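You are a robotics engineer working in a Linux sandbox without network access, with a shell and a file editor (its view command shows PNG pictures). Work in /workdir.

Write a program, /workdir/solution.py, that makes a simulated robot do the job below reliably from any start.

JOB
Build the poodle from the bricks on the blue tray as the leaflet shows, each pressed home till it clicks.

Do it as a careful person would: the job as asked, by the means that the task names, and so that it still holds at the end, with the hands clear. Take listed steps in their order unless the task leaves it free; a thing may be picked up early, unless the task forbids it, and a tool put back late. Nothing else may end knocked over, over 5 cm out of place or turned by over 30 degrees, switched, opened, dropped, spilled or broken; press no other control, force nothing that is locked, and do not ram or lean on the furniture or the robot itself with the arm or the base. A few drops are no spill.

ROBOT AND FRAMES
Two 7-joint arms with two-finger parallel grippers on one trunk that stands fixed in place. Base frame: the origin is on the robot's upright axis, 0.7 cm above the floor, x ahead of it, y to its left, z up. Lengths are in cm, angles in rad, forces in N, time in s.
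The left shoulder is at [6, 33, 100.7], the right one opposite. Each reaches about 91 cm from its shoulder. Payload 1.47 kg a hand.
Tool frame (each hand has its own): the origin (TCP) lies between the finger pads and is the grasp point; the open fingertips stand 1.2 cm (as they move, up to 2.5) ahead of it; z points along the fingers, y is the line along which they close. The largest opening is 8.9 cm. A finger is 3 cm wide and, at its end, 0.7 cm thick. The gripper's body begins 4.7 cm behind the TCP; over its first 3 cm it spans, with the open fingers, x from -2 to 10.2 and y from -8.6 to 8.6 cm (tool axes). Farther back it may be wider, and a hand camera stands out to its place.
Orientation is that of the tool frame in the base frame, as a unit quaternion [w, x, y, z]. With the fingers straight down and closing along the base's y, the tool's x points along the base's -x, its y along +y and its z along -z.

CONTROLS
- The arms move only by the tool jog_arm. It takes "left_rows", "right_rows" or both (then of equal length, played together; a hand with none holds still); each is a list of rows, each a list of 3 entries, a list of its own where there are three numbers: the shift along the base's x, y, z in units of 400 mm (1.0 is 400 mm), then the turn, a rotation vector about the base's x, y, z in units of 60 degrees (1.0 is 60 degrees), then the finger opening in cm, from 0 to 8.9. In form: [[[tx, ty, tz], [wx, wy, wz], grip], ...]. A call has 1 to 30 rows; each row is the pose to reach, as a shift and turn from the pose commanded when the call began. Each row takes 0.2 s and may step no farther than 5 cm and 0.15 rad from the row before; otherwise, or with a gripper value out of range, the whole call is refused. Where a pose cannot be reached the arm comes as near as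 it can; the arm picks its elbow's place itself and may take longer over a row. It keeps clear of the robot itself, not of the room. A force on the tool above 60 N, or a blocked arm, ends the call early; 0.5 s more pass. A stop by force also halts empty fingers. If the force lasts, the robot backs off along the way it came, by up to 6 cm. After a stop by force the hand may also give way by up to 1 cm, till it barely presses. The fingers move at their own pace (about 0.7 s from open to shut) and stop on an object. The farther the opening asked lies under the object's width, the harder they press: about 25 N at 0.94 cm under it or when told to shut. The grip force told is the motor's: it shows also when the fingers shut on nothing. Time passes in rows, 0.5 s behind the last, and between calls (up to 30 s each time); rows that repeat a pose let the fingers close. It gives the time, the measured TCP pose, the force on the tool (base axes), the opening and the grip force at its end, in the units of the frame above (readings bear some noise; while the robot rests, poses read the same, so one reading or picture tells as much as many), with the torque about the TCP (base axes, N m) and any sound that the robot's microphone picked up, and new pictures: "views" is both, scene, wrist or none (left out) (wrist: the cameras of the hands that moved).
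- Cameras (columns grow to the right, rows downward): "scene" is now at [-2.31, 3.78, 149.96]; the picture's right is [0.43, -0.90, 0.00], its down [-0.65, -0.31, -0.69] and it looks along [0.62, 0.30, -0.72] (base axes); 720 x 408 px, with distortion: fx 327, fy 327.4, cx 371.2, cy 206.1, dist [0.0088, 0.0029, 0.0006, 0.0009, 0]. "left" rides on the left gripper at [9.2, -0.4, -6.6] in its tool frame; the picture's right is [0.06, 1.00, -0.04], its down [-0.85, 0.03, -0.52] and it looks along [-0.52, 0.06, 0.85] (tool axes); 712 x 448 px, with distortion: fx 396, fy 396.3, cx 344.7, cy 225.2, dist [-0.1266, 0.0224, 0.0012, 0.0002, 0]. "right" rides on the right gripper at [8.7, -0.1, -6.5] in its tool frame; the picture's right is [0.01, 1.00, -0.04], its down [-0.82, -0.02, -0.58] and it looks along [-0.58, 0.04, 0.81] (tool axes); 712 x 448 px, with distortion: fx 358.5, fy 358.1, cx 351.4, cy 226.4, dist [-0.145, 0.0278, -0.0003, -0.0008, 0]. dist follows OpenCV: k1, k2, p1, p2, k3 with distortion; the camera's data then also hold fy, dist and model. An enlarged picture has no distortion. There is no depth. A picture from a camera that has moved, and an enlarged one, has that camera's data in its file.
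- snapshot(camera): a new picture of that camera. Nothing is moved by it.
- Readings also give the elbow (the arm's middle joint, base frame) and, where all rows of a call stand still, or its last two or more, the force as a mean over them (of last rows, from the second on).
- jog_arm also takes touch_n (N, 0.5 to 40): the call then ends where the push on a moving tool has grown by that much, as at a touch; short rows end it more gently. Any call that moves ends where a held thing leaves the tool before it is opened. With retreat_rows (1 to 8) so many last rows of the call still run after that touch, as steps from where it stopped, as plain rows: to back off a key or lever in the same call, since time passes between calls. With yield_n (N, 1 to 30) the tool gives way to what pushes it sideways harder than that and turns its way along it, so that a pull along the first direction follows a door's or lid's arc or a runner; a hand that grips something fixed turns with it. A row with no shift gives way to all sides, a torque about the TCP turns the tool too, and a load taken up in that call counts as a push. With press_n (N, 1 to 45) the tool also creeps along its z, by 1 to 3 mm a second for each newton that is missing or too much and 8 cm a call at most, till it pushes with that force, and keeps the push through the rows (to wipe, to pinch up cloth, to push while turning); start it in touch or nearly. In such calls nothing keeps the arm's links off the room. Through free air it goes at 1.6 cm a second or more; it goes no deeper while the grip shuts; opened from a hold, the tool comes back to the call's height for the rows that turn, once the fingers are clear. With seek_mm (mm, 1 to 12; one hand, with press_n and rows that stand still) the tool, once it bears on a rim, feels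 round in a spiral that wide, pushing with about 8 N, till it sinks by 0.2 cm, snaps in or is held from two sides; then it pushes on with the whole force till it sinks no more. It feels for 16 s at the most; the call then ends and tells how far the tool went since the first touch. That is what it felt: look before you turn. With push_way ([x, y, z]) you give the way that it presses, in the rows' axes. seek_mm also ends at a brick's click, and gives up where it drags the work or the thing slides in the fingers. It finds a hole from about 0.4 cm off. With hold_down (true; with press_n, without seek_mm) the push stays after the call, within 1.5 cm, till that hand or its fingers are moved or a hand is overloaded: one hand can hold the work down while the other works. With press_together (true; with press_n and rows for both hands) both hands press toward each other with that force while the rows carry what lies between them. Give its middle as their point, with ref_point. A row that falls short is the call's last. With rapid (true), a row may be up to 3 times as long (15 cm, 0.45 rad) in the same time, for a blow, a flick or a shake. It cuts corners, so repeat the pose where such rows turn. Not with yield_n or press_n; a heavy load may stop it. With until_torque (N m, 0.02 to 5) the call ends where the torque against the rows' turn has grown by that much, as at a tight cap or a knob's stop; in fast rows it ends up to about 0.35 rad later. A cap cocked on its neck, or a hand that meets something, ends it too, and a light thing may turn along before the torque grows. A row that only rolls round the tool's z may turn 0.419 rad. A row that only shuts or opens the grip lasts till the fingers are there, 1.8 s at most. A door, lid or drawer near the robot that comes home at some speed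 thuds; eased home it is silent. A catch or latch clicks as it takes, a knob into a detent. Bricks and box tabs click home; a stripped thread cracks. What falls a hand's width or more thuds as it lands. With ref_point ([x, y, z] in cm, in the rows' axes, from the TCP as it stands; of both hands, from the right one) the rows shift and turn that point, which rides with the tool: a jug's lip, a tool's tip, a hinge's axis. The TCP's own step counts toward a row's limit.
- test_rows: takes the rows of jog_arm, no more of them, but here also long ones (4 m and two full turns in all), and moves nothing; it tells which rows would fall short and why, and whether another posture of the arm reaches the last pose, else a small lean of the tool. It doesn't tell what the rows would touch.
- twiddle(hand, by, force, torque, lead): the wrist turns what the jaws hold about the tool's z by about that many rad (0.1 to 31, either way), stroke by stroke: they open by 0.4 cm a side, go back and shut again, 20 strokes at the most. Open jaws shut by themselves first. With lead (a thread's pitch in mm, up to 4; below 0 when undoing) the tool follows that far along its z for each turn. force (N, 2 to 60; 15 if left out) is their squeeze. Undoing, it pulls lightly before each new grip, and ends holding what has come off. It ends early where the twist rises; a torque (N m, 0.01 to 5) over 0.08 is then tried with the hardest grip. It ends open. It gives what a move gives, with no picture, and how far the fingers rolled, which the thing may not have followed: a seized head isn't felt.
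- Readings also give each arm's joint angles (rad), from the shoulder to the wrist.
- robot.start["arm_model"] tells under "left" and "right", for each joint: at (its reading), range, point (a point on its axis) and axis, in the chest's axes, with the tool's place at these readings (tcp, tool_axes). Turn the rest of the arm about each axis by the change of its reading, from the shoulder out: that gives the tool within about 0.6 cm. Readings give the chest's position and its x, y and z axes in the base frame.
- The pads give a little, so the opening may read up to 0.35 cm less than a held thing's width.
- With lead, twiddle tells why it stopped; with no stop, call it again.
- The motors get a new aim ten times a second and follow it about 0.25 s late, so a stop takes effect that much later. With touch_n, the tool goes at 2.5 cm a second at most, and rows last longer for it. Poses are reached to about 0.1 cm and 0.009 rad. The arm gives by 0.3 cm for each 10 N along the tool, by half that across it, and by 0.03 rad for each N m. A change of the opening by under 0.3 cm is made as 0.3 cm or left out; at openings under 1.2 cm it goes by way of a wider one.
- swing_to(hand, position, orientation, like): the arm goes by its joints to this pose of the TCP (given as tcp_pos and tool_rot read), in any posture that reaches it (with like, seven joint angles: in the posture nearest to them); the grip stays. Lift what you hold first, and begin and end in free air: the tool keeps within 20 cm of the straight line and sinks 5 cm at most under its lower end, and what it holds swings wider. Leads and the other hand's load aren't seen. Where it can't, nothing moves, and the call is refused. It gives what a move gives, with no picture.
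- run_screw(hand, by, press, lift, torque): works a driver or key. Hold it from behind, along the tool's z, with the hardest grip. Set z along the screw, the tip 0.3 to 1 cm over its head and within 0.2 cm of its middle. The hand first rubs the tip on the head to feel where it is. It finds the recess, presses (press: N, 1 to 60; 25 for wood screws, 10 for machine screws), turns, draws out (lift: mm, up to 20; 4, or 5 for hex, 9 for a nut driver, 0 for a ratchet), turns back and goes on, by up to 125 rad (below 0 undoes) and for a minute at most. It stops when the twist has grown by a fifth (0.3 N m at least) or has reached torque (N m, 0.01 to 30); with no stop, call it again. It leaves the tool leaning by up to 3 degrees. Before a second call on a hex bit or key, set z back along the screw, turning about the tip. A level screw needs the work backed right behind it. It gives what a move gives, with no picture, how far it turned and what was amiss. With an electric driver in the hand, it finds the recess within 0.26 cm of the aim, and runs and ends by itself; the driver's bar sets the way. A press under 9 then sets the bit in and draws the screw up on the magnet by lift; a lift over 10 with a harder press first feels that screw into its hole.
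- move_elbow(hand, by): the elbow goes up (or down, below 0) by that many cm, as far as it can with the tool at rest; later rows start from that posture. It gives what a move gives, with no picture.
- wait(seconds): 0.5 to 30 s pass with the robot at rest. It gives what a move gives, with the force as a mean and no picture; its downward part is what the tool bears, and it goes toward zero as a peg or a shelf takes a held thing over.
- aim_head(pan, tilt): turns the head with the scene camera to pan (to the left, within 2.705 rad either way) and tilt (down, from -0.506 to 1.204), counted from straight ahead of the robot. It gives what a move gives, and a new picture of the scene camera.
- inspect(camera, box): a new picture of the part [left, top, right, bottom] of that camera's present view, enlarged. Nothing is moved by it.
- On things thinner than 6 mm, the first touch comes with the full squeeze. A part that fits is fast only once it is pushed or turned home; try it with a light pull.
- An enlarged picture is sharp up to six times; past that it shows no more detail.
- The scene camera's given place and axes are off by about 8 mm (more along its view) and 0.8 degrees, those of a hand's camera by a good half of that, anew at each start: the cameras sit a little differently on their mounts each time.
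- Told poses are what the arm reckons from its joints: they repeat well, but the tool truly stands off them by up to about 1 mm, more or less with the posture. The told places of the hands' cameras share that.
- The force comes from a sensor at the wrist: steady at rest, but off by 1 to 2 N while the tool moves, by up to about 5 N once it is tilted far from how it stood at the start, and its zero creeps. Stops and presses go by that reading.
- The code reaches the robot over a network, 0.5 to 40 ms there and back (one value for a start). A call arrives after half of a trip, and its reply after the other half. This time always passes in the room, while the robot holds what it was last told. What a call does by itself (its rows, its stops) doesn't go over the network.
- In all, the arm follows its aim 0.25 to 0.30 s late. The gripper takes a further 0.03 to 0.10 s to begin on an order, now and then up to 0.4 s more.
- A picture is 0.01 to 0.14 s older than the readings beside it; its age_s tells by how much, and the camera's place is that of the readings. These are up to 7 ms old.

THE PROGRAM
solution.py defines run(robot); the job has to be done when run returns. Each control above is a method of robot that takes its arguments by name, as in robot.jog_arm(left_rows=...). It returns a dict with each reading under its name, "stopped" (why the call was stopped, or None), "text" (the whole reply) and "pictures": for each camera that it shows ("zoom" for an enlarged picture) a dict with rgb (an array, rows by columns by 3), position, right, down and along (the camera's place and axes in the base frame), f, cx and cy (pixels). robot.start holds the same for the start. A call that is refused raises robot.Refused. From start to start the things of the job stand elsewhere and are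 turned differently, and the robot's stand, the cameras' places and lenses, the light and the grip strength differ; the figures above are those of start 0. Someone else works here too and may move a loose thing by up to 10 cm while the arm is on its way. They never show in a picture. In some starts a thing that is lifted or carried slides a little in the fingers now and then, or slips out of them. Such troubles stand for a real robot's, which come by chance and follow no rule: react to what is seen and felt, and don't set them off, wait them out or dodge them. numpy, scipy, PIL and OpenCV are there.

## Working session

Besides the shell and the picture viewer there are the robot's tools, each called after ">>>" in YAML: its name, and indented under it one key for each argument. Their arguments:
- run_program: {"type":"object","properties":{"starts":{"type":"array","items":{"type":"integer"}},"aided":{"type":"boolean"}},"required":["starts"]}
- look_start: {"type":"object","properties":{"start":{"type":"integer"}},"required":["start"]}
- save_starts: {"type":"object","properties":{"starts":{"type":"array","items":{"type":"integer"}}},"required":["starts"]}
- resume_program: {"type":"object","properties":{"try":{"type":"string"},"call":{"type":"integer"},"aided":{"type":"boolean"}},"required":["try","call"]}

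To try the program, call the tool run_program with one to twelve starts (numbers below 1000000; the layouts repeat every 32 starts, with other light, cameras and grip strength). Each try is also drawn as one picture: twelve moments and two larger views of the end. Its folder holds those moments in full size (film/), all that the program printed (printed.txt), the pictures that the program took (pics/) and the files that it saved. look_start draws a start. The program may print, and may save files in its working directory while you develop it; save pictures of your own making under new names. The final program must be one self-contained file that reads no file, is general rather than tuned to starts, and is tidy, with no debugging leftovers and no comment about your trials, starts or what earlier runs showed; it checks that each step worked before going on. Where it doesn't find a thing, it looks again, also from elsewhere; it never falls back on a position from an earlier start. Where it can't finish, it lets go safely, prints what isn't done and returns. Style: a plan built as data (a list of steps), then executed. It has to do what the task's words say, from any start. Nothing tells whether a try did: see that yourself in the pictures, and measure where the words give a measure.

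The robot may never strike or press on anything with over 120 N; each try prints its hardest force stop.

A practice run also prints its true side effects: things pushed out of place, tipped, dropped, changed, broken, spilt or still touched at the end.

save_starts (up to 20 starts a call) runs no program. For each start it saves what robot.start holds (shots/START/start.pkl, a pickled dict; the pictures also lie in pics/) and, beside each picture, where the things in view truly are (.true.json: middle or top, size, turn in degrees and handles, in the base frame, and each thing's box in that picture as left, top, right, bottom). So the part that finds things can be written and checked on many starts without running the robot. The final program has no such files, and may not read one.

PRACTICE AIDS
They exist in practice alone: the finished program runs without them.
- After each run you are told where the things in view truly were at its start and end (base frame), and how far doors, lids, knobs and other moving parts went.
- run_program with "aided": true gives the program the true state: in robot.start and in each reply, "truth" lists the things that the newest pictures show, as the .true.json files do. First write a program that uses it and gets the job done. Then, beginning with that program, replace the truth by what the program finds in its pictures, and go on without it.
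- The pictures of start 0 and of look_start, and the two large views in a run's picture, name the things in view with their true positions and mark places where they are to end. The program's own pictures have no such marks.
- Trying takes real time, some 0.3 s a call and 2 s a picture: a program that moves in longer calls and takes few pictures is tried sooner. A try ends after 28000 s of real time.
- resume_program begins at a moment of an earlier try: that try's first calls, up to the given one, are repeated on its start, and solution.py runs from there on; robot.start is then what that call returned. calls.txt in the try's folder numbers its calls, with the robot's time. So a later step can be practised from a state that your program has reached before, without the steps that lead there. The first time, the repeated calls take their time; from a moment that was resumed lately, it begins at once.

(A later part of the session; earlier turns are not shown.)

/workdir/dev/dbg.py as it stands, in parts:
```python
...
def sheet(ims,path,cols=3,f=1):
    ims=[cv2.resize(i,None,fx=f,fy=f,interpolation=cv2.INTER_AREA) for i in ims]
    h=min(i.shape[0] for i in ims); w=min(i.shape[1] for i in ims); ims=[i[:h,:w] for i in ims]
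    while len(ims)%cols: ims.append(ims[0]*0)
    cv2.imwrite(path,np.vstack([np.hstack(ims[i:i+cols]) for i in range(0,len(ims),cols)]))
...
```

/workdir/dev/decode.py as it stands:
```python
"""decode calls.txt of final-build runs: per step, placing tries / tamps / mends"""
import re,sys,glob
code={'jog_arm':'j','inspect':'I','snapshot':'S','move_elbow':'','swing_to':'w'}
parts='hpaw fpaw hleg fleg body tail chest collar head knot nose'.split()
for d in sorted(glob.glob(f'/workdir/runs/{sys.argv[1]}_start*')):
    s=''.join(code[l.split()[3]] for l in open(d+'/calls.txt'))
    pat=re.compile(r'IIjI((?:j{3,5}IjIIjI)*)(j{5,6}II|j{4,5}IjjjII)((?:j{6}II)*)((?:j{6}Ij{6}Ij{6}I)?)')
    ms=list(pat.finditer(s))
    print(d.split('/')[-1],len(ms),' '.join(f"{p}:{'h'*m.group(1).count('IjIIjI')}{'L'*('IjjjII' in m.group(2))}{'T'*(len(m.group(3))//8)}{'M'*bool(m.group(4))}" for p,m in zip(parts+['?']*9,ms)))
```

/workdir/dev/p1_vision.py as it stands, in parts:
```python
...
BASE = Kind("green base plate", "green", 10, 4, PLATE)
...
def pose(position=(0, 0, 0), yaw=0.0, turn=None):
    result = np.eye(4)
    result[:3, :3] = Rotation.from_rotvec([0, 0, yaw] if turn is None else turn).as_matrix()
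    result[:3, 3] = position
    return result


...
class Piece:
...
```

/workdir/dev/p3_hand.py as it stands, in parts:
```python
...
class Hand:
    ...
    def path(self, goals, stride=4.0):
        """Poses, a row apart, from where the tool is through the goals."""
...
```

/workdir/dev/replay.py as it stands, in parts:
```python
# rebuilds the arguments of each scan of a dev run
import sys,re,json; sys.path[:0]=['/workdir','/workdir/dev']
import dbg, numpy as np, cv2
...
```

>>> run_program:
  starts: [416,417,418,419,420,421,422,423,424,425,426,427]

```text
start 416: the program ran to its end; ended at 383 s after 290 calls; force stops 0; side effects: none; picture: runs/055_start416/film.png
truly, at the start (base frame, cm): white round brick middle [55.6, 46.9, 90.9], turned -125.0 degrees; white round brick middle [48.9, 8.8, 90.9], turned -25.0 degrees; pink two-by-two brick middle [64.2, 14.4, 90.9], turned 15.0 degrees; pink two-by-two brick middle [55.4, 12.4, 90.9], turned -133.0 degrees; pink two-by-six brick middle [61.5, 25.1, 90.9], turned 175.0 degrees; white two-by-three brick middle [59.7, 38.6, 90.9], turned -109.0 degrees; white round brick middle [46.3, 45.5, 90.9], turned -29.0 degrees; teal two-by-two building plate middle [64.1, 8.8, 90.2], turned 148.0 degrees; pink two-by-three brick middle [62.8, 46.3, 90.9], turned -149.0 degrees; black one-by-two building tile middle [39.0, 45.8, 90.0], turned -59.0 degrees; white round brick middle [41.8, 8.0, 90.9], turned -72.0 degrees; green base plate middle [45.0, 25.8, 90.2], turned -85.0 degrees; red ring middle [61.6, -10.2, 100.2], turned -43.0 degrees; blue play tray middle [53.0, 26.7, 89.9], turned -85.0 degrees; orange ring middle [61.6, -10.2, 98.1], turned -43.0 degrees; yellow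 ring middle [61.6, -10.2, 95.9], turned -43.0 degrees
truly, at the end (base frame, cm): white round brick middle [44.1, 24.2, 101.8], turned 6.0 degrees; white round brick middle [43.5, 30.6, 91.5], turned 6.0 degrees; pink two-by-two brick middle [43.5, 30.6, 93.4], turned 6.0 degrees; pink two-by-two brick middle [44.1, 24.2, 93.4], turned -174.0 degrees; pink two-by-six brick middle [43.8, 27.4, 95.4], turned -84.0 degrees; white two-by-three brick middle [44.0, 25.0, 97.3], turned -84.0 degrees; white round brick middle [43.5, 30.6, 97.3], turned 96.0 degrees; teal two-by-two building plate middle [44.1, 24.2, 98.6], turned -174.0 degrees; pink two-by-three brick middle [44.2, 23.4, 99.8], turned -84.0 degrees; black one-by-two building tile middle [44.3, 21.8, 100.9], turned 6.0 degrees; white round brick middle [44.1, 24.2, 91.5], turned 6.0 degrees; green base plate middle [44.0, 25.8, 90.2], turned -84.0 degrees; blue play tray middle [53.0, 26.7, 89.9], turned -85.0 degrees; red ring middle [61.6, -10.2, 100.2], turned -43.0 degrees
truly, parts that move: top drawer slides from 0 (shut) to 400 (open) mm: 40.5 at the start, 40.5 to 40.5 on the way, 40.5 at the end
hind paw: a joint came undone and is pressed again
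All pieces are in place.

start 417: the program ran to its end; ended at 441 s after 341 calls; force stops 0; side effects: none; picture: runs/055_start417/film.png
truly, at the start (base frame, cm): white round brick middle [50.1, 55.9, 91.6], turned 138.0 degrees; white round brick middle [52.2, 14.2, 91.6], turned -10.0 degrees; pink two-by-two brick middle [62.3, 25.0, 91.6], turned -132.0 degrees; pink two-by-two brick middle [55.6, 19.4, 91.6], turned -28.0 degrees; pink two-by-six brick middle [63.4, 33.4, 91.6], turned -65.0 degrees; white two-by-three brick middle [59.0, 47.0, 91.6], turned 158.0 degrees; white round brick middle [41.4, 53.7, 91.6], turned 132.0 degrees; teal two-by-two building plate middle [64.2, 17.9, 91.0], turned 111.0 degrees; pink two-by-three brick middle [57.9, 52.9, 91.6], turned 154.0 degrees; black one-by-two building tile middle [35.5, 51.0, 90.8], turned -69.0 degrees; white round brick middle [45.1, 13.2, 91.6], turned 11.0 degrees; green base plate middle [44.6, 31.3, 91.0], turned -78.0 degrees; blue play tray middle [52.4, 33.1, 90.7], turned -78.0 degrees
truly, at the end (base frame, cm): white round brick middle [44.1, 29.8, 102.5], turned -78.0 degrees; white round brick middle [44.1, 29.8, 92.3], turned 12.0 degrees; pink two-by-two brick middle [44.1, 29.8, 94.2], turned -78.0 degrees; pink two-by-two brick middle [42.8, 36.0, 94.2], turned 12.0 degrees; pink two-by-six brick middle [43.4, 32.9, 96.1], turned -78.0 degrees; white two-by-three brick middle [43.9, 30.6, 98.0], turned 102.0 degrees; white round brick middle [42.8, 36.0, 98.0], turned -78.0 degrees; teal two-by-two building plate middle [44.1, 29.8, 99.3], turned 102.0 degrees; pink two-by-three brick middle [44.3, 29.0, 100.6], turned 102.0 degrees; black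 one-by-two building tile middle [44.6, 27.4, 101.7], turned 12.0 degrees; white round brick middle [42.8, 36.0, 92.3], turned 12.0 degrees; green base plate middle [43.8, 31.3, 91.0], turned -78.0 degrees; blue play tray middle [52.4, 33.1, 90.7], turned -78.0 degrees; red ring middle [56.9, -2.9, 100.2], turned -100.0 degrees
truly, parts that move: top drawer slides from 0 (shut) to 400 (open) mm: 0 at the start, 0 to 0 on the way, 0 at the end
front paw: the white round brick is no longer where it was
All pieces are in place.

start 418: the program ran to its end; ended at 350 s after 270 calls; force stops 0; side effects: none; picture: runs/055_start418/film.png
truly, at the start (base frame, cm): white round brick middle [51.1, 42.1, 91.6], turned -107.0 degrees; white round brick middle [44.1, 5.7, 91.6], turned 147.0 degrees; pink two-by-two brick middle [60.4, 12.3, 91.6], turned -36.0 degrees; pink two-by-two brick middle [50.2, 6.2, 91.6], turned 101.0 degrees; pink two-by-six brick middle [60.9, 21.7, 91.6], turned 53.0 degrees; white two-by-three brick middle [55.9, 35.2, 91.6], turned -148.0 degrees; white round brick middle [43.1, 42.9, 91.6], turned 55.0 degrees; teal two-by-two building plate middle [58.3, 4.6, 90.9], turned -13.0 degrees; pink two-by-three brick middle [59.2, 43.6, 91.6], turned 177.0 degrees; black one-by-two building tile middle [35.2, 42.9, 90.7], turned 90.0 degrees; white round brick middle [36.6, 4.9, 91.6], turned -70.0 degrees; red ring middle [49.7, -14.3, 100.7], turned -114.0 degrees; orange ring middle [49.7, -14.3, 98.6], turned -114.0 degrees; yellow ring middle [49.7, -14.3, 96.5], turned -114.0 degrees; green base plate middle [40.8, 22.6, 90.9], turned -88.0 degrees; green ring middle [49.7, -14.3, 94.4], turned -114.0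 degrees
truly, at the end (base frame, cm): white round brick middle [41.0, 21.3, 92.2], turned -178.0 degrees; white round brick middle [40.8, 27.7, 92.2], turned -178.0 degrees; pink two-by-two brick middle [41.0, 21.3, 94.1], turned -88.0 degrees; pink two-by-two brick middle [40.8, 27.7, 94.1], turned 92.0 degrees; pink two-by-six brick middle [40.9, 24.5, 96.0], turned 92.0 degrees; white two-by-three brick middle [41.0, 22.1, 98.0], turned -88.0 degrees; white round brick middle [41.0, 21.2, 102.4], turned -178.0 degrees; teal two-by-two building plate middle [41.0, 21.3, 99.2], turned 2.0 degrees; pink two-by-three brick middle [41.0, 20.5, 100.5], turned 92.0 degrees; black one-by-two building tile middle [41.1, 18.9, 101.6], turned 2.0 degrees; white round brick middle [40.8, 27.7, 98.0], turned 2.0 degrees; green base plate middle [41.0, 22.9, 90.9], turned -88.0 degrees; red ring middle [49.7, -14.3, 100.7], turned -114.0 degrees; blue play tray middle [48.8, 23.2, 90.6], turned -87.0 degrees; orange ring middle [49.7, -14.3, 98.6], turned -114.0 degrees; yellow ring middle [49.7, -14.3, 96.5], turned -114.0 degrees
truly, parts that move: top drawer slides from 0 (shut) to 400 (open) mm: 26.5 at the start, 26.5 to 26.5 on the way, 26.5 at the end
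body: the pink 2x6 brick is no longer where it was
All pieces are in place.

start 419: the program ran to its end; ended at 346 s after 267 calls; force stops 0; side effects: none; picture: runs/055_start419/film.png
truly, at the start (base frame, cm): white round brick middle [61.7, 34.6, 91.9], turned 13.0 degrees; white round brick middle [47.0, 1.2, 91.9], turned 65.0 degrees; pink two-by-two brick middle [61.1, 4.1, 91.9], turned -20.0 degrees; pink two-by-two brick middle [54.6, -1.7, 91.9], turned -61.0 degrees; pink two-by-six brick middle [64.4, 14.6, 91.9], turned 146.0 degrees; white two-by-three brick middle [67.6, 26.4, 91.9], turned 42.0 degrees; white round brick middle [56.2, 35.9, 91.9], turned 9.0 degrees; teal two-by-two building plate middle [63.5, -4.3, 91.3], turned 134.0 degrees; pink two-by-three brick middle [71.3, 33.3, 91.9], turned 122.0 degrees; black one-by-two building tile middle [47.8, 38.1, 91.1], turned -96.0 degrees; white round brick middle [40.8, 1.1, 91.9], turned 114.0 degrees; toy box middle [56.2, -69.6, 105.0], turned -102.0 degrees; red ring middle [44.2, -18.5, 101.3], turned -159.0 degrees; green base plate middle [48.1, 17.1, 91.3], turned -102.0 degrees; orange ring middle [44.2, -18.5, 99.1], turned -159.0 degrees; yellow ring middle [44.2, -18.5, 97.0], turned -159.0 degrees
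truly, at the end (base frame, cm): white round brick middle [48.0, 22.2, 98.3], turned 78.0 degrees; white round brick middle [48.0, 22.2, 92.5], turned 78.0 degrees; pink two-by-two brick middle [48.0, 22.2, 94.5], turned -12.0 degrees; pink two-by-two brick middle [46.7, 15.9, 94.5], turned -102.0 degrees; pink two-by-six brick middle [47.3, 19.0, 96.4], turned 78.0 degrees; white two-by-three brick middle [46.8, 16.7, 98.3], turned 78.0 degrees; white round brick middle [46.7, 15.9, 102.8], turned 78.0 degrees; teal two-by-two building plate middle [46.7, 15.9, 99.6], turned 78.0 degrees; pink two-by-three brick middle [46.5, 15.1, 100.9], turned -102.0 degrees; black one-by-two building tile middle [46.2, 13.5, 101.9], turned -12.0 degrees; white round brick middle [46.7, 15.9, 92.5], turned 78.0 degrees; toy box middle [56.2, -69.6, 105.0], turned -102.0 degrees; green base plate middle [47.0, 17.5, 91.3], turned -102.0 degrees; red ring middle [44.2, -18.5, 101.3], turned -159.0 degrees; orange ring middle [44.2, -18.5, 99.1], turned -159.0 degrees; yellow ring middle [44.2, -18.5, 97.0], turned -159.0 degrees
truly, parts that move: top drawer slides from 0 (shut) to 400 (open) mm: 69.8 at the start, 69.8 to 69.8 on the way, 69.8 at the end
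All pieces are in place.

start 420: the program ran to its end; ended at 376 s after 288 calls; force stops 0; side effects: none; picture: runs/055_start420/film.png
truly, at the start (base frame, cm): white round brick middle [61.7, 48.0, 91.8], turned -156.0 degrees; white round brick middle [57.7, 9.6, 91.8], turned 7.0 degrees; pink two-by-two brick middle [71.8, 17.3, 91.8], turned -93.0 degrees; pink two-by-two brick middle [64.6, 13.0, 91.8], turned 81.0 degrees; pink two-by-six brick middle [71.8, 26.0, 91.8], turned -33.0 degrees; white two-by-three brick middle [71.8, 48.5, 91.8], turned 99.0 degrees; white round brick middle [55.4, 49.8, 91.8], turned 49.0 degrees; teal two-by-two building plate middle [69.9, 10.7, 91.2], turned -137.0 degrees; pink two-by-three brick middle [69.5, 39.9, 91.8], turned -55.0 degrees; black one-by-two building tile middle [49.7, 48.1, 90.9], turned 96.0 degrees; white round brick middle [47.9, 11.7, 91.8], turned -94.0 degrees; green base plate middle [53.4, 27.3, 91.2], turned -91.0 degrees; blue play tray middle [61.4, 27.3, 90.8], turned -91.0 degrees
truly, at the end (base frame, cm): white round brick middle [53.5, 25.6, 92.4], turned -2.0 degrees; white round brick middle [53.7, 32.0, 98.2], turned 88.0 degrees; pink two-by-two brick middle [53.7, 32.0, 94.4], turned -92.0 degrees; pink two-by-two brick middle [53.5, 25.6, 94.4], turned 88.0 degrees; pink two-by-six brick middle [53.6, 28.8, 96.3], turned -92.0 degrees; white two-by-three brick middle [53.5, 26.4, 98.2], turned -92.0 degrees; white round brick middle [53.5, 25.6, 102.7], turned 178.0 degrees; teal two-by-two building plate middle [53.5, 25.6, 99.5], turned 178.0 degrees; pink two-by-three brick middle [53.5, 24.8, 100.8], turned -92.0 degrees; black one-by-two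 building tile middle [53.4, 23.2, 101.8], turned 178.0 degrees; white round brick middle [53.7, 32.0, 92.4], turned -2.0 degrees; green base plate middle [53.5, 27.2, 91.2], turned -92.0 degrees; blue play tray middle [61.4, 27.3, 90.8], turned -91.0 degrees
truly, parts that move: top drawer slides from 0 (shut) to 400 (open) mm: 0 at the start, 0 to 0 on the way, 0 at the end
hind paw: the white round brick is no longer where it was
All pieces are in place.

start 421: the program ran to its end; ended at 337 s after 258 calls; force stops 0; side effects: none; picture: runs/055_start421/film.png
truly, at the start (base frame, cm): white round brick middle [61.2, 33.1, 91.0], turned 177.0 degrees; white round brick middle [48.3, -2.2, 91.0], turned 88.0 degrees; pink two-by-two brick middle [61.6, 2.1, 91.0], turned 45.0 degrees; pink two-by-two brick middle [54.9, -3.1, 91.0], turned -48.0 degrees; pink two-by-six brick middle [67.0, 12.5, 91.0], turned -174.0 degrees; white two-by-three brick middle [66.1, 23.7, 91.0], turned -148.0 degrees; white round brick middle [56.8, 35.3, 91.0], turned 136.0 degrees; teal two-by-two building plate middle [60.8, -3.8, 90.4], turned -141.0 degrees; pink two-by-three brick middle [66.8, 31.0, 91.0], turned 141.0 degrees; black one-by-two building tile middle [46.5, 36.7, 90.1], turned 102.0 degrees; white round brick middle [42.4, -2.0, 91.0], turned -45.0 degrees; green base plate middle [48.2, 15.1, 90.4], turned -99.0 degrees; red ring middle [57.1, -21.9, 100.1], turned -140.0 degrees; orange ring middle [57.1, -21.9, 98.0], turned -140.0 degrees; yellow ring middle [57.1, -21.9, 95.9], turned -140.0 degrees; green ring middle [57.1, -21.9, 93.8], turned -140.0 degrees
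truly, at the end (base frame, cm): white round brick middle [48.5, 20.3, 97.4], turned -99.0 degrees; white round brick middle [48.5, 20.3, 91.6], turned 81.0 degrees; pink two-by-two brick middle [48.5, 20.3, 93.6], turned 81.0 degrees; pink two-by-two brick middle [47.5, 14.0, 93.6], turned -9.0 degrees; pink two-by-six brick middle [48.0, 17.1, 95.5], turned -99.0 degrees; white two-by-three brick middle [47.6, 14.8, 97.4], turned -99.0 degrees; white round brick middle [47.5, 14.0, 101.9], turned -99.0 degrees; teal two-by-two building plate middle [47.5, 14.0, 98.7], turned -99.0 degrees; pink two-by-three brick middle [47.4, 13.2, 100.0], turned 81.0 degrees; black one-by-two building tile middle [47.1, 11.6, 101.0], turned 171.0 degrees; white round brick middle [47.5, 14.0, 91.6], turned -9.0 degrees; green base plate middle [47.8, 15.5, 90.4], turned -99.0 degrees; blue play tray middle [56.2, 14.1, 90.0], turned -99.0 degrees; red ring middle [57.1, -21.9, 100.1], turned -140.0 degrees; orange ring middle [57.1, -21.9, 98.0], turned -140.0 degrees; yellow ring middle [57.1, -21.9, 95.9], turned -140.0 degrees
truly, parts that move: top drawer slides from 0 (shut) to 400 (open) mm: 0 at the start, 0 to 0 on the way, 0 at the end
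All pieces are in place.

start 422: the program ran to its end; ended at 405 s after 314 calls; force stops 0; side effects: none; picture: runs/055_start422/film.png
truly, at the start (base frame, cm): white round brick middle [51.0, 38.8, 91.3], turned 16.0 degrees; white round brick middle [45.9, 2.6, 91.3], turned 172.0 degrees; pink two-by-two brick middle [56.9, 7.1, 91.3], turned -87.0 degrees; pink two-by-two brick middle [51.7, 5.3, 91.3], turned -147.0 degrees; pink two-by-six brick middle [57.8, 20.0, 91.3], turned -75.0 degrees; white two-by-three brick middle [62.0, 27.1, 91.3], turned -60.0 degrees; white round brick middle [46.3, 37.4, 91.3], turned 63.0 degrees; teal two-by-two building plate middle [58.0, -1.6, 90.6], turned 13.0 degrees; pink two-by-three brick middle [60.9, 35.8, 91.3], turned -8.0 degrees; black one-by-two building tile middle [37.8, 40.1, 90.4], turned -91.0 degrees; white round brick middle [37.3, 3.1, 91.3], turned -167.0 degrees; green base plate middle [41.8, 18.7, 90.6], turned -92.0 degrees; blue play tray middle [49.9, 18.6, 90.3], turned -92.0 degrees; red ring middle [50.8, -24.0, 100.5], turned -88.0 degrees; orange ring middle [50.8, -24.0, 98.4], turned -88.0 degrees; yellow ring middle [50.8, -24.0, 96.3], turned -88.0 degrees
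truly, at the end (base frame, cm): white round brick middle [40.8, 23.8, 97.7], turned 89.0 degrees; white round brick middle [40.8, 23.8, 91.9], turned 179.0 degrees; pink two-by-two brick middle [40.6, 17.4, 93.8], turned -91.0 degrees; pink two-by-two brick middle [40.8, 23.8, 93.8], turned -91.0 degrees; pink two-by-six brick middle [40.7, 20.6, 95.8], turned -91.0 degrees; white two-by-three brick middle [40.6, 18.2, 97.7], turned -91.0 degrees; white round brick middle [40.6, 17.4, 102.2], turned -1.0 degrees; teal two-by-two building plate middle [40.6, 17.4, 99.0], turned -2.0 degrees; pink two-by-three brick middle [40.6, 16.6, 100.2], turned -92.0 degrees; black one-by-two building tile middle [40.6, 15.0, 101.3], turned -1.0 degrees; white round brick middle [40.6, 17.4, 91.9], turned 179.0 degrees; red ring middle [50.8, -24.0, 100.5], turned -88.0 degrees; green base plate middle [40.7, 19.0, 90.6], turned -91.0 degrees; orange ring middle [50.8, -24.0, 98.4], turned -88.0 degrees; yellow ring middle [50.8, -24.0, 96.3], turned -88.0 degrees; blue play tray middle [49.9, 18.6, 90.3], turned -92.0 degrees
truly, parts that move: top drawer slides from 0 (shut) to 400 (open) mm: 42.8 at the start, 42.8 to 42.8 on the way, 42.8 at the end
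All pieces are in place.

start 423: the program ran to its end; ended at 524 s after 397 calls; force stops 0; side effects: none; picture: runs/055_start423/film.png
truly, at the start (base frame, cm): white round brick middle [59.0, 51.5, 91.0], turned 144.0 degrees; white round brick middle [55.5, 11.0, 91.0], turned 46.0 degrees; pink two-by-two brick middle [70.0, 19.5, 91.0], turned -72.0 degrees; pink two-by-two brick middle [60.5, 15.1, 91.0], turned -176.0 degrees; pink two-by-six brick middle [68.5, 27.3, 91.0], turned -69.0 degrees; white two-by-three brick middle [68.4, 43.4, 91.0], turned -33.0 degrees; white round brick middle [53.1, 48.0, 91.0], turned -105.0 degrees; teal two-by-two building plate middle [68.2, 11.7, 90.4], turned 149.0 degrees; pink two-by-three brick middle [66.4, 52.2, 91.0], turned 5.0 degrees; black one-by-two building tile middle [45.7, 49.5, 90.2], turned -75.0 degrees; white round brick middle [48.3, 13.1, 91.0], turned 91.0 degrees; green base plate middle [50.8, 28.8, 90.4], turned -88.0 degrees; blue play tray middle [58.8, 29.3, 90.0], turned -88.0 degrees
truly, at the end (base frame, cm): white round brick middle [50.2, 27.6, 101.9], turned -88.0 degrees; white round brick middle [50.0, 34.0, 97.4], turned 2.0 degrees; pink two-by-two brick middle [50.2, 27.6, 93.6], turned -88.0 degrees; pink two-by-two brick middle [50.0, 34.0, 93.6], turned -178.0 degrees; pink two-by-six brick middle [50.1, 30.8, 95.5], turned -88.0 degrees; white two-by-three brick middle [50.2, 28.4, 97.4], turned -88.0 degrees; white round brick middle [50.2, 27.6, 91.7], turned -178.0 degrees; teal two-by-two building plate middle [50.2, 27.6, 98.7], turned -178.0 degrees; pink two-by-three brick middle [50.2, 26.8, 100.0], turned 92.0 degrees; black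 one-by-two building tile middle [50.3, 25.2, 101.1], turned 2.0 degrees; white round brick middle [50.1, 34.0, 91.7], turned 92.0 degrees; green base plate middle [50.2, 29.2, 90.4], turned -88.0 degrees; blue play tray middle [58.8, 29.4, 90.0], turned -88.0 degrees
truly, parts that move: top drawer slides from 0 (shut) to 400 (open) mm: 0 at the start, 0 to 0 on the way, 0 at the end
front paw: the white round brick is no longer where it was
All pieces are in place.

start 424: the program ran to its end; ended at 358 s after 265 calls; force stops 0; side effects: none; picture: runs/055_start424/film.png
truly, at the start (base frame, cm): white round brick middle [65.0, 32.0, 91.6], turned -9.0 degrees; white round brick middle [50.6, -6.5, 91.6], turned -74.0 degrees; pink two-by-two brick middle [64.1, -4.4, 91.6], turned 137.0 degrees; pink two-by-two brick middle [58.1, -4.5, 91.6], turned 52.0 degrees; pink two-by-six brick middle [65.1, 8.3, 91.6], turned -112.0 degrees; white two-by-three brick middle [71.6, 28.5, 91.6], turned 128.0 degrees; white round brick middle [56.0, 31.5, 91.6], turned -150.0 degrees; teal two-by-two building plate middle [63.2, -11.4, 90.9], turned 105.0 degrees; pink two-by-three brick middle [68.8, 19.5, 91.6], turned -168.0 degrees; black one-by-two building tile middle [49.5, 32.6, 90.7], turned 94.0 degrees; white round brick middle [43.0, -4.0, 91.6], turned 57.0 degrees; green base plate middle [49.6, 11.2, 90.9], turned -103.0 degrees; red ring middle [51.7, -29.2, 100.8], turned -56.0 degrees; orange ring middle [51.7, -29.2, 98.7], turned -56.0 degrees; yellow ring middle [51.7, -29.2, 96.6], turned -56.0 degrees; blue play tray middle [57.5, 9.6, 90.6], turned -103.0 degrees
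truly, at the end (base frame, cm): white round brick middle [49.5, 9.6, 102.5], turned 166.0 degrees; white round brick middle [49.5, 9.6, 92.2], turned -104.0 degrees; pink two-by-two brick middle [49.5, 9.6, 94.1], turned 76.0 degrees; pink two-by-two brick middle [51.0, 15.8, 94.1], turned 76.0 degrees; pink two-by-six brick middle [50.2, 12.7, 96.1], turned -104.0 degrees; white two-by-three brick middle [49.7, 10.4, 98.0], turned -104.0 degrees; white round brick middle [51.0, 15.8, 98.0], turned -14.0 degrees; teal two-by-two building plate middle [49.5, 9.6, 99.3], turned 76.0 degrees; pink two-by-three brick middle [49.3, 8.8, 100.5], turned -104.0 degrees; black one-by-two building tile middle [48.9, 7.3, 101.6], turned 166.0 degrees; white round brick middle [51.0, 15.8, 92.2], turned 76.0 degrees; red ring middle [51.7, -29.2, 100.8], turned -56.0 degrees; orange ring middle [51.7, -29.2, 98.7], turned -56.0 degrees; green base plate middle [49.9, 11.2, 90.9], turned -104.0 degrees; yellow ring middle [51.7, -29.2, 96.6], turned -56.0 degrees; blue play tray middle [57.5, 9.6, 90.6], turned -103.0 degrees
truly, parts that move: top drawer slides from 0 (shut) to 400 (open) mm: 0 at the start, 0 to 0 on the way, 0 at the end
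All pieces are in place.

start 425: the program ran to its end; ended at 415 s after 322 calls; force stops 0; side effects: none; picture: runs/055_start425/film.png
truly, at the start (base frame, cm): white round brick middle [51.5, 57.8, 91.6], turned -149.0 degrees; white round brick middle [51.9, 19.5, 91.6], turned -110.0 degrees; pink two-by-two brick middle [64.7, 30.9, 91.6], turned 68.0 degrees; pink two-by-two brick middle [59.5, 20.9, 91.6], turned -81.0 degrees; pink two-by-six brick middle [61.2, 38.3, 91.6], turned 83.0 degrees; white two-by-three brick middle [58.4, 57.8, 91.6], turned 51.0 degrees; white round brick middle [46.2, 58.1, 91.6], turned 34.0 degrees; teal two-by-two building plate middle [64.4, 23.6, 90.9], turned 25.0 degrees; pink two-by-three brick middle [62.2, 51.4, 91.6], turned 108.0 degrees; black one-by-two building tile middle [37.0, 55.6, 90.7], turned 108.0 degrees; white round brick middle [44.8, 18.0, 91.6], turned -130.0 degrees; red ring middle [55.7, -1.2, 100.2], turned -69.0 degrees; orange ring middle [55.7, -1.2, 98.2], turned -69.0 degrees; yellow ring middle [55.7, -1.2, 96.2], turned -69.0 degrees; green base plate middle [45.5, 35.5, 90.9], turned -80.0 degrees; green ring middle [55.7, -1.2, 94.2], turned -69.0 degrees
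truly, at the end (base frame, cm): white round brick middle [43.9, 40.2, 98.0], turned -81.0 degrees; white round brick middle [43.9, 40.2, 92.2], turned -81.0 degrees; pink two-by-two brick middle [44.9, 33.9, 94.1], turned 9.0 degrees; pink two-by-two brick middle [43.9, 40.2, 94.1], turned -81.0 degrees; pink two-by-six brick middle [44.4, 37.1, 96.0], turned 99.0 degrees; white two-by-three brick middle [44.8, 34.7, 98.0], turned 99.0 degrees; white round brick middle [44.9, 33.9, 102.4], turned -171.0 degrees; teal two-by-two building plate middle [44.9, 33.9, 99.2], turned 9.0 degrees; pink two-by-three brick middle [45.0, 33.1, 100.5], turned 99.0 degrees; black one-by-two building tile middle [45.3, 31.5, 101.6], turned -171.0 degrees; white round brick middle [44.9, 33.9, 92.2], turned -171.0 degrees; green base plate middle [44.6, 35.5, 90.9], turned -81.0 degrees; blue play tray middle [53.4, 37.1, 90.6], turned -80.0 degrees
truly, parts that move: top drawer slides from 0 (shut) to 400 (open) mm: 0 at the start, 0 to 0 on the way, 0 at the end
All pieces are in place.

start 426: the program ran to its end; ended at 373 s after 293 calls; force stops 0; side effects: none; picture: runs/055_start426/film.png
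truly, at the start (base frame, cm): white round brick middle [48.3, 42.2, 91.1], turned -121.0 degrees; white round brick middle [44.4, 3.6, 91.1], turned -60.0 degrees; pink two-by-two brick middle [56.7, 11.4, 91.1], turned 65.0 degrees; pink two-by-two brick middle [50.0, 6.1, 91.1], turned -79.0 degrees; pink two-by-six brick middle [57.5, 23.8, 91.1], turned -33.0 degrees; white two-by-three brick middle [55.4, 31.4, 91.1], turned -88.0 degrees; white round brick middle [42.3, 43.1, 91.1], turned -133.0 degrees; teal two-by-two building plate middle [58.4, 0.6, 90.5], turned 17.0 degrees; pink two-by-three brick middle [54.9, 39.9, 91.1], turned 35.0 degrees; black one-by-two building tile middle [33.7, 40.2, 90.3], turned -68.0 degrees; white round brick middle [34.8, 2.5, 91.1], turned -37.0 degrees; green base plate middle [39.3, 19.9, 90.5], turned -88.0 degrees; blue play tray middle [47.3, 20.4, 90.2], turned -88.0 degrees; red ring middle [53.0, -14.5, 100.5], turned -126.0 degrees; orange ring middle [53.0, -14.5, 98.4], turned -126.0 degrees; yellow ring middle [53.0, -14.5, 96.2], turned -126.0 degrees
truly, at the end (base frame, cm): white round brick middle [39.2, 18.9, 91.8], turned 2.0 degrees; white round brick middle [38.9, 25.3, 91.8], turned -87.0 degrees; pink two-by-two brick middle [39.2, 18.9, 93.7], turned 92.0 degrees; pink two-by-two brick middle [38.9, 25.3, 93.7], turned -87.0 degrees; pink two-by-six brick middle [39.0, 22.1, 95.6], turned -87.0 degrees; white two-by-three brick middle [39.1, 19.7, 97.5], turned -87.0 degrees; white round brick middle [39.2, 18.9, 102.0], turned 2.0 degrees; teal two-by-two building plate middle [39.2, 18.9, 98.8], turned 3.0 degrees; pink two-by-three brick middle [39.2, 18.1, 100.1], turned 92.0 degrees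; black one-by-two building tile middle [39.3, 16.5, 101.2], turned 3.0 degrees; white round brick middle [38.9, 25.3, 97.6], turned 3.0 degrees; green base plate middle [39.1, 20.5, 90.5], turned -87.0 degrees; red ring middle [53.0, -14.5, 100.5], turned -126.0 degrees; orange ring middle [53.0, -14.5, 98.4], turned -126.0 degrees; blue play tray middle [47.3, 20.4, 90.2], turned -88.0 degrees; yellow ring middle [53.0, -14.5, 96.2], turned -126.0 degrees
truly, parts that move: top drawer slides from 0 (shut) to 400 (open) mm: 63.7 at the start, 63.7 to 63.7 on the way, 63.7 at the end
hind leg: the pink 2x2 brick is no longer where it was
All pieces are in place.

start 427: the program ran to its end; ended at 476 s after 361 calls; force stops 0; side effects: none; picture: runs/055_start427/film.png
truly, at the start (base frame, cm): white round brick middle [58.5, 44.7, 90.6], turned -50.0 degrees; white round brick middle [44.5, 6.0, 90.6], turned 124.0 degrees; pink two-by-two brick middle [59.0, 13.2, 90.6], turned -166.0 degrees; pink two-by-two brick middle [53.4, 9.2, 90.6], turned -126.0 degrees; pink two-by-six brick middle [61.9, 20.4, 90.6], turned -9.0 degrees; white two-by-three brick middle [65.4, 33.5, 90.6], turned -179.0 degrees; white round brick middle [52.7, 43.5, 90.6], turned 101.0 degrees; teal two-by-two building plate middle [57.1, 4.6, 90.0], turned -18.0 degrees; pink two-by-three brick middle [64.9, 39.6, 90.6], turned 104.0 degrees; black one-by-two building tile middle [42.8, 45.1, 89.8], turned 106.0 degrees; white round brick middle [38.7, 8.4, 90.6], turned -164.0 degrees; red ring middle [42.7, -13.9, 100.0], turned -54.0 degrees; orange ring middle [42.7, -13.9, 97.8], turned -54.0 degrees; yellow ring middle [42.7, -13.9, 95.7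], turned -54.0 degrees; green ring middle [42.7, -13.9, 93.5], turned -54.0 degrees; blue ring middle [42.7, -13.9, 91.4], turned -54.0 degrees
truly, at the end (base frame, cm): white round brick middle [43.1, 22.6, 101.5], turned 81.0 degrees; white round brick middle [43.1, 22.6, 91.2], turned 81.0 degrees; pink two-by-two brick middle [44.1, 29.0, 93.2], turned 171.0 degrees; pink two-by-two brick middle [43.1, 22.6, 93.2], turned -99.0 degrees; pink two-by-six brick middle [43.6, 25.8, 95.1], turned 81.0 degrees; white two-by-three brick middle [43.3, 23.4, 97.0], turned 81.0 degrees; white round brick middle [44.1, 29.0, 97.0], turned 171.0 degrees; teal two-by-two building plate middle [43.1, 22.6, 98.3], turned -9.0 degrees; pink two-by-three brick middle [43.0, 21.8, 99.6], turned -99.0 degrees; black one-by-two building tile middle [42.7, 20.3, 100.7], turned -9.0 degrees; white round brick middle [44.1, 29.0, 91.2], turned 171.0 degrees; red ring middle [42.7, -13.9, 100.0], turned -54.0 degrees; orange ring middle [42.7, -13.9, 97.8], turned -54.0 degrees; green base plate middle [43.4, 24.2, 90.0], turned -99.0 degrees; yellow ring middle [42.7, -13.9, 95.7], turned -54.0 degrees; toy box middle [56.5, -62.2, 104.3], turned -99.0 degrees
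truly, parts that move: top drawer slides from 0 (shut) to 400 (open) mm: 0 at the start, 0 to 0 on the way, 0 at the end
collar: a joint came undone and is pressed again
All pieces are in place.
```

```bash
cd /workdir; python3 - <<'E'
import numpy as np, solution as S
# order as told: round, round, 2x2, 2x2, 2x6, white 2x3, round, teal, pink 2x3, tile, round, base, base yaw
D={416:"44.1 24.2 101.8 43.5 30.6 91.5 43.5 30.6 93.4 44.1 24.2 93.4 43.8 27.4 95.4 44.0 25.0 97.3 43.5 30.6 97.3 44.1 24.2 98.6 44.2 23.4 99.8 44.3 21.8 100.9 44.1 24.2 91.5 44.0 25.8 90.2 -84",
417:"44.1 29.8 102.5 44.1 29.8 92.3 44.1 29.8 94.2 42.8 36.0 94.2 43.4 32.9 96.1 43.9 30.6 98.0 42.8 36.0 98.0 44.1 29.8 99.3 44.3 29.0 100.6 44.6 27.4 101.7 42.8 36.0 92.3 43.8 31.3 91.0 -78",
418:"41.0 21.3 92.2 40.8 27.7 92.2 41.0 21.3 94.1 40.8 27.7 94.1 40.9 24.5 96.0 41.0 22.1 98.0 41.0 21.2 102.4 41.0 21.3 99.2 41.0 20.5 100.5 41.1 18.9 101.6 40.8 27.7 98.0 41.0 22.9 90.9 -88",
419:"48.0 22.2 98.3 48.0 22.2 92.5 48.0 22.2 94.5 46.7 15.9 94.5 47.3 19.0 96.4 46.8 16.7 98.3 46.7 15.9 102.8 46.7 15.9 99.6 46.5 15.1 100.9 46.2 13.5 101.9 46.7 15.9 92.5 47.0 17.5 91.3 -102",
420:"53.5 25.6 92.4 53.7 32.0 98.2 53.7 32.0 94.4 53.5 25.6 94.4 53.6 28.8 96.3 53.5 26.4 98.2 53.5 25.6 102.7 53.5 25.6 99.5 53.5 24.8 100.8 53.4 23.2 101.8 53.7 32.0 92.4 53.5 27.2 91.2 -92",
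421:"48.5 20.3 97.4 48.5 20.3 91.6 48.5 20.3 93.6 47.5 14.0 93.6 48.0 17.1 95.5 47.6 14.8 97.4 47.5 14.0 101.9 47.5 14.0 98.7 47.4 13.2 100.0 47.1 11.6 101.0 47.5 14.0 91.6 47.8 15.5 90.4 -99",
422:"40.8 23.8 97.7 40.8 23.8 91.9 40.6 17.4 93.8 40.8 23.8 93.8 40.7 20.6 95.8 40.6 18.2 97.7 40.6 17.4 102.2 40.6 17.4 99.0 40.6 16.6 100.2 40.6 15.0 101.3 40.6 17.4 91.9 40.7 19.0 90.6 -91",
423:"50.2 27.6 101.9 50.0 34.0 97.4 50.2 27.6 93.6 50.0 34.0 93.6 50.1 30.8 95.5 50.2 28.4 97.4 50.2 27.6 91.7 50.2 27.6 98.7 50.2 26.8 100.0 50.3 25.2 101.1 50.1 34.0 91.7 50.2 29.2 90.4 -88",
424:"49.5 9.6 102.5 49.5 9.6 92.2 49.5 9.6 94.1 51.0 15.8 94.1 50.2 12.7 96.1 49.7 10.4 98.0 51.0 15.8 98.0 49.5 9.6 99.3 49.3 8.8 100.5 48.9 7.3 101.6 51.0 15.8 92.2 49.9 11.2 90.9 -104",
425:"43.9 40.2 98.0 43.9 40.2 92.2 44.9 33.9 94.1 43.9 40.2 94.1 44.4 37.1 96.0 44.8 34.7 98.0 44.9 33.9 102.4 44.9 33.9 99.2 45.0 33.1 100.5 45.3 31.5 101.6 44.9 33.9 92.2 44.6 35.5 90.9 -81",
426:"39.2 18.9 91.8 38.9 25.3 91.8 39.2 18.9 93.7 38.9 25.3 93.7 39.0 22.1 95.6 39.1 19.7 97.5 39.2 18.9 102.0 39.2 18.9 98.8 39.2 18.1 100.1 39.3 16.5 101.2 38.9 25.3 97.6 39.1 20.5 90.5 -87",
427:"43.1 22.6 101.5 43.1 22.6 91.2 44.1 29.0 93.2 43.1 22.6 93.2 43.6 25.8 95.1 43.3 23.4 97.0 44.1 29.0 97.0 43.1 22.6 98.3 43.0 21.8 99.6 42.7 20.3 100.7 44.1 29.0 91.2 43.4 24.2 90.0 -99"}
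K=[S.ROUND,S.ROUND,S.PINK_2X2,S.PINK_2X2,S.PINK_2X6,S.WHITE_2X3,S.ROUND,S.TEAL_2X2,S.PINK_2X3,S.TILE,S.ROUND]
for n,t in D.items():
    v=np.array(t.split(),float); P=v[:-1].reshape(-1,3); B=S.pose(P[11]-(0,0,S.BASE.top/2),np.radians(v[-1]))
    e=np.array([min((p-S.Piece(s.kind,B@s.seat).middle for p,k in zip(P,K) if k==s.kind),key=np.linalg.norm) for s in S.PLAN])
    print(n,'max xy %.2f  max z %.2f'%(np.linalg.norm(e[:,:2],axis=1).max(),np.abs(e[:,2]).max()))
E
python3 dev/decode.py 055 | cut -c1-170; ls runs/055_start416/film | tail -4; python3 - <<'E'
import cv2,glob,sys; sys.path.insert(0,'/workdir/dev'); import dbg
ims=[]
for s in range(416,428):
    f=sorted(glob.glob(f'/workdir/runs/055_start{s}/pics/*.png'))[-1]; im=cv2.imread(f); cv2.putText(im,str(s),(10,40),0,1.3,(0,255,255),2); ims.append(im)
dbg.sheet(ims,'/workdir/dev/a.png',4,.5)
E
```

```text
416 max xy 0.12  max z 0.08
417 max xy 0.11  max z 0.04
418 max xy 0.12  max z 0.06
419 max xy 0.09  max z 0.08
420 max xy 0.08  max z 0.08
421 max xy 0.12  max z 0.08
422 max xy 0.09  max z 0.08
423 max xy 0.08  max z 0.04
424 max xy 0.10  max z 0.08
425 max xy 0.09  max z 0.06
426 max xy 0.05  max z 0.06
427 max xy 0.09  max z 0.08
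055_start416 11 hpaw:M fpaw: hleg: fleg: body:T tail: chest: collar:h head: knot: nose:
055_start417 11 hpaw: fpaw: hleg:h fleg: body:hLT tail: chest:hT collar: head:h knot: nose:
055_start418 11 hpaw: fpaw: hleg: fleg: body: tail: chest: collar: head: knot: nose:
055_start419 11 hpaw: fpaw: hleg: fleg: body:T tail: chest:T collar: head: knot: nose:
055_start420 11 hpaw: fpaw: hleg: fleg: body:T tail: chest: collar: head: knot:T nose:
055_start421 11 hpaw: fpaw: hleg: fleg: body:T tail: chest: collar: head: knot: nose:
055_start422 11 hpaw: fpaw: hleg:T fleg:T body:T tail:T chest:T collar: head:T knot:T nose:
055_start423 11 hpaw: fpaw: hleg: fleg: body:LT tail: chest:hhh collar:hhhhh head:h knot:hT nose:
055_start424 11 hpaw: fpaw: hleg: fleg: body: tail: chest: collar: head: knot: nose:h
055_start425 11 hpaw: fpaw: hleg:hLT fleg: body:T tail:T chest:T collar: head:T knot:T nose:
055_start426 11 hpaw: fpaw: hleg: fleg:h body:T tail: chest: collar: head: knot: nose:
055_start427 11 hpaw: fpaw: hleg: fleg:h body:hhLT tail:T chest:T collar:hhM head: knot: nose:
08_213s.png
09_269s.png
10_318s.png
11_383s.png
```

View /workdir/dev/a.png

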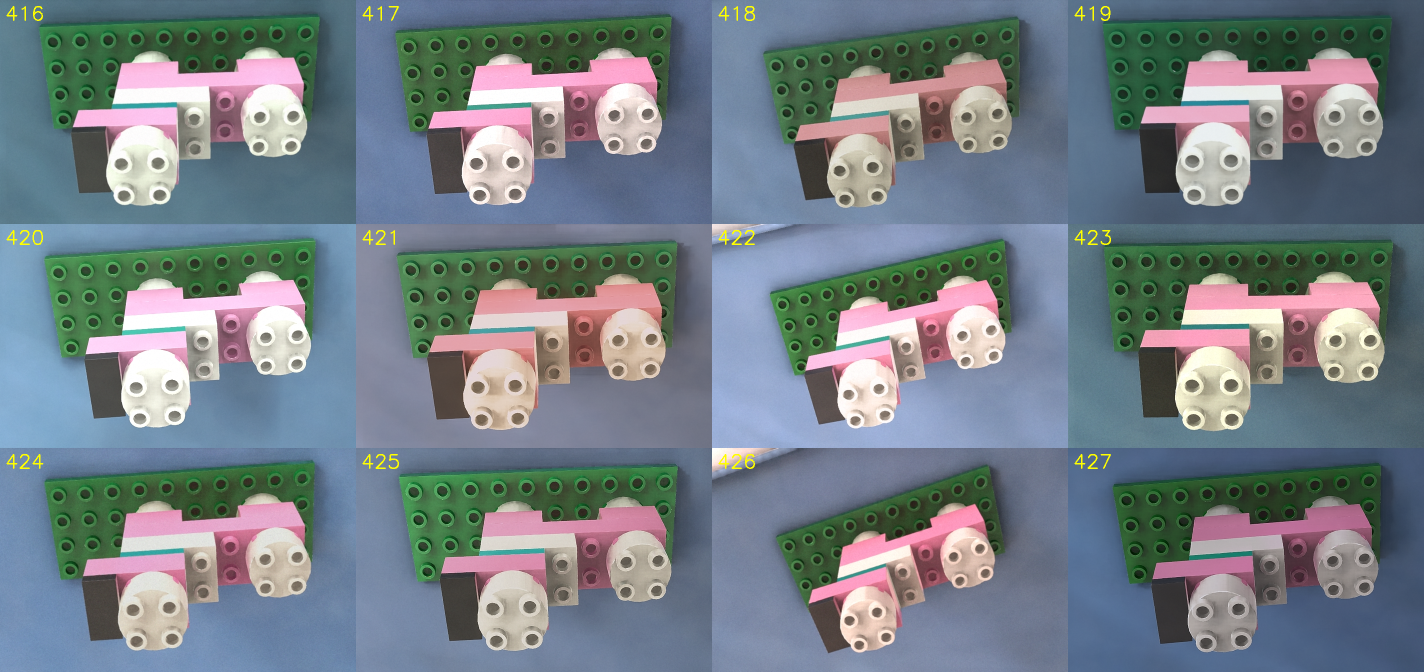

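View /workdir/runs/055_start427/film.png

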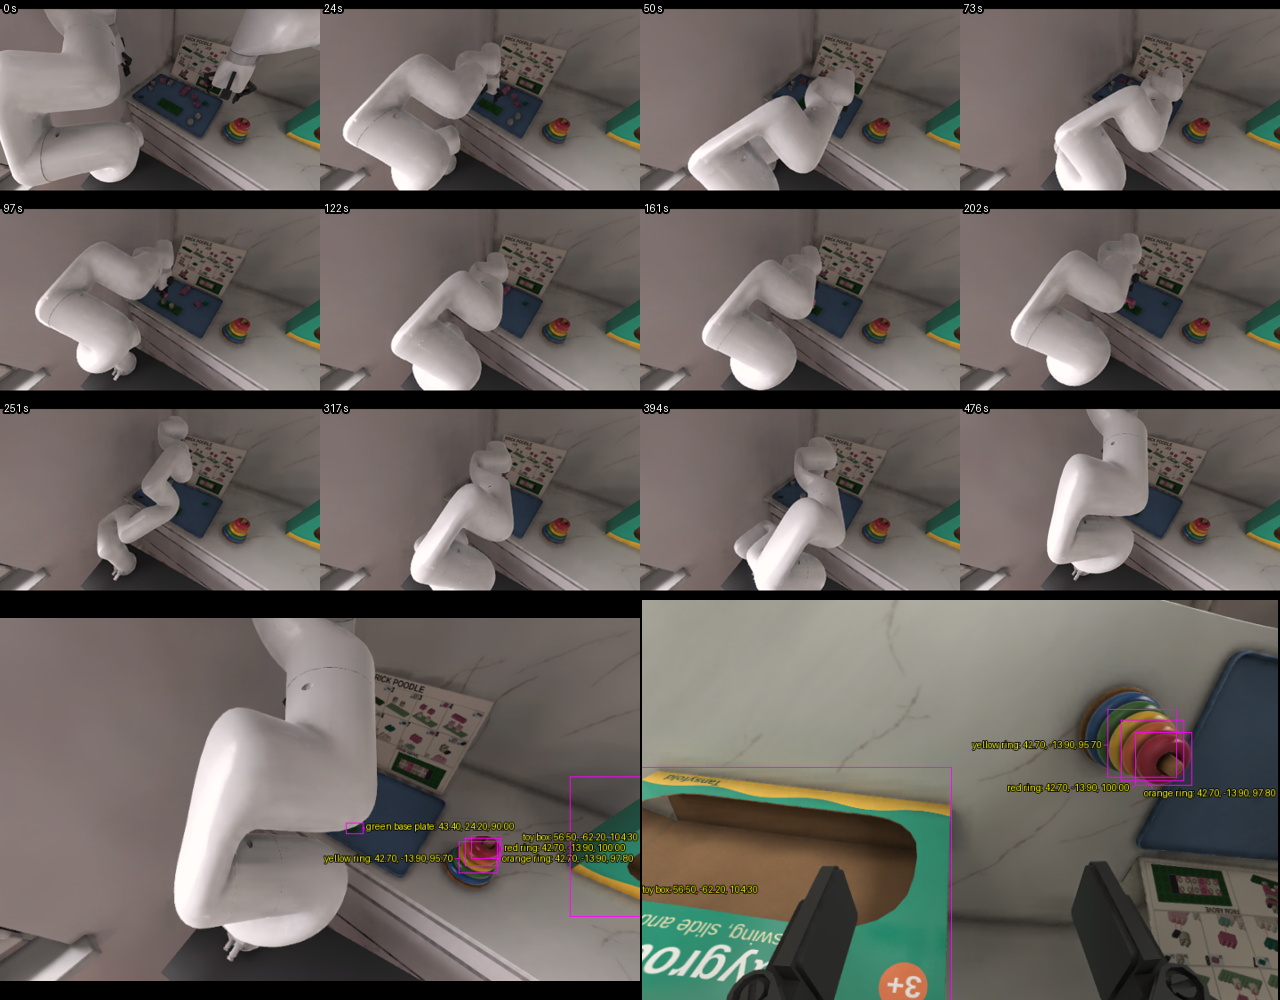

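```bash
cd /workdir && md5sum solution.py && wc -l solution.py && python3 -c "import ast;ast.parse(open('solution.py').read());print('ok')"
```

```text
cc23bb79a5bc3cf07db83908a4165e81  solution.py
1661 solution.py
ok
```

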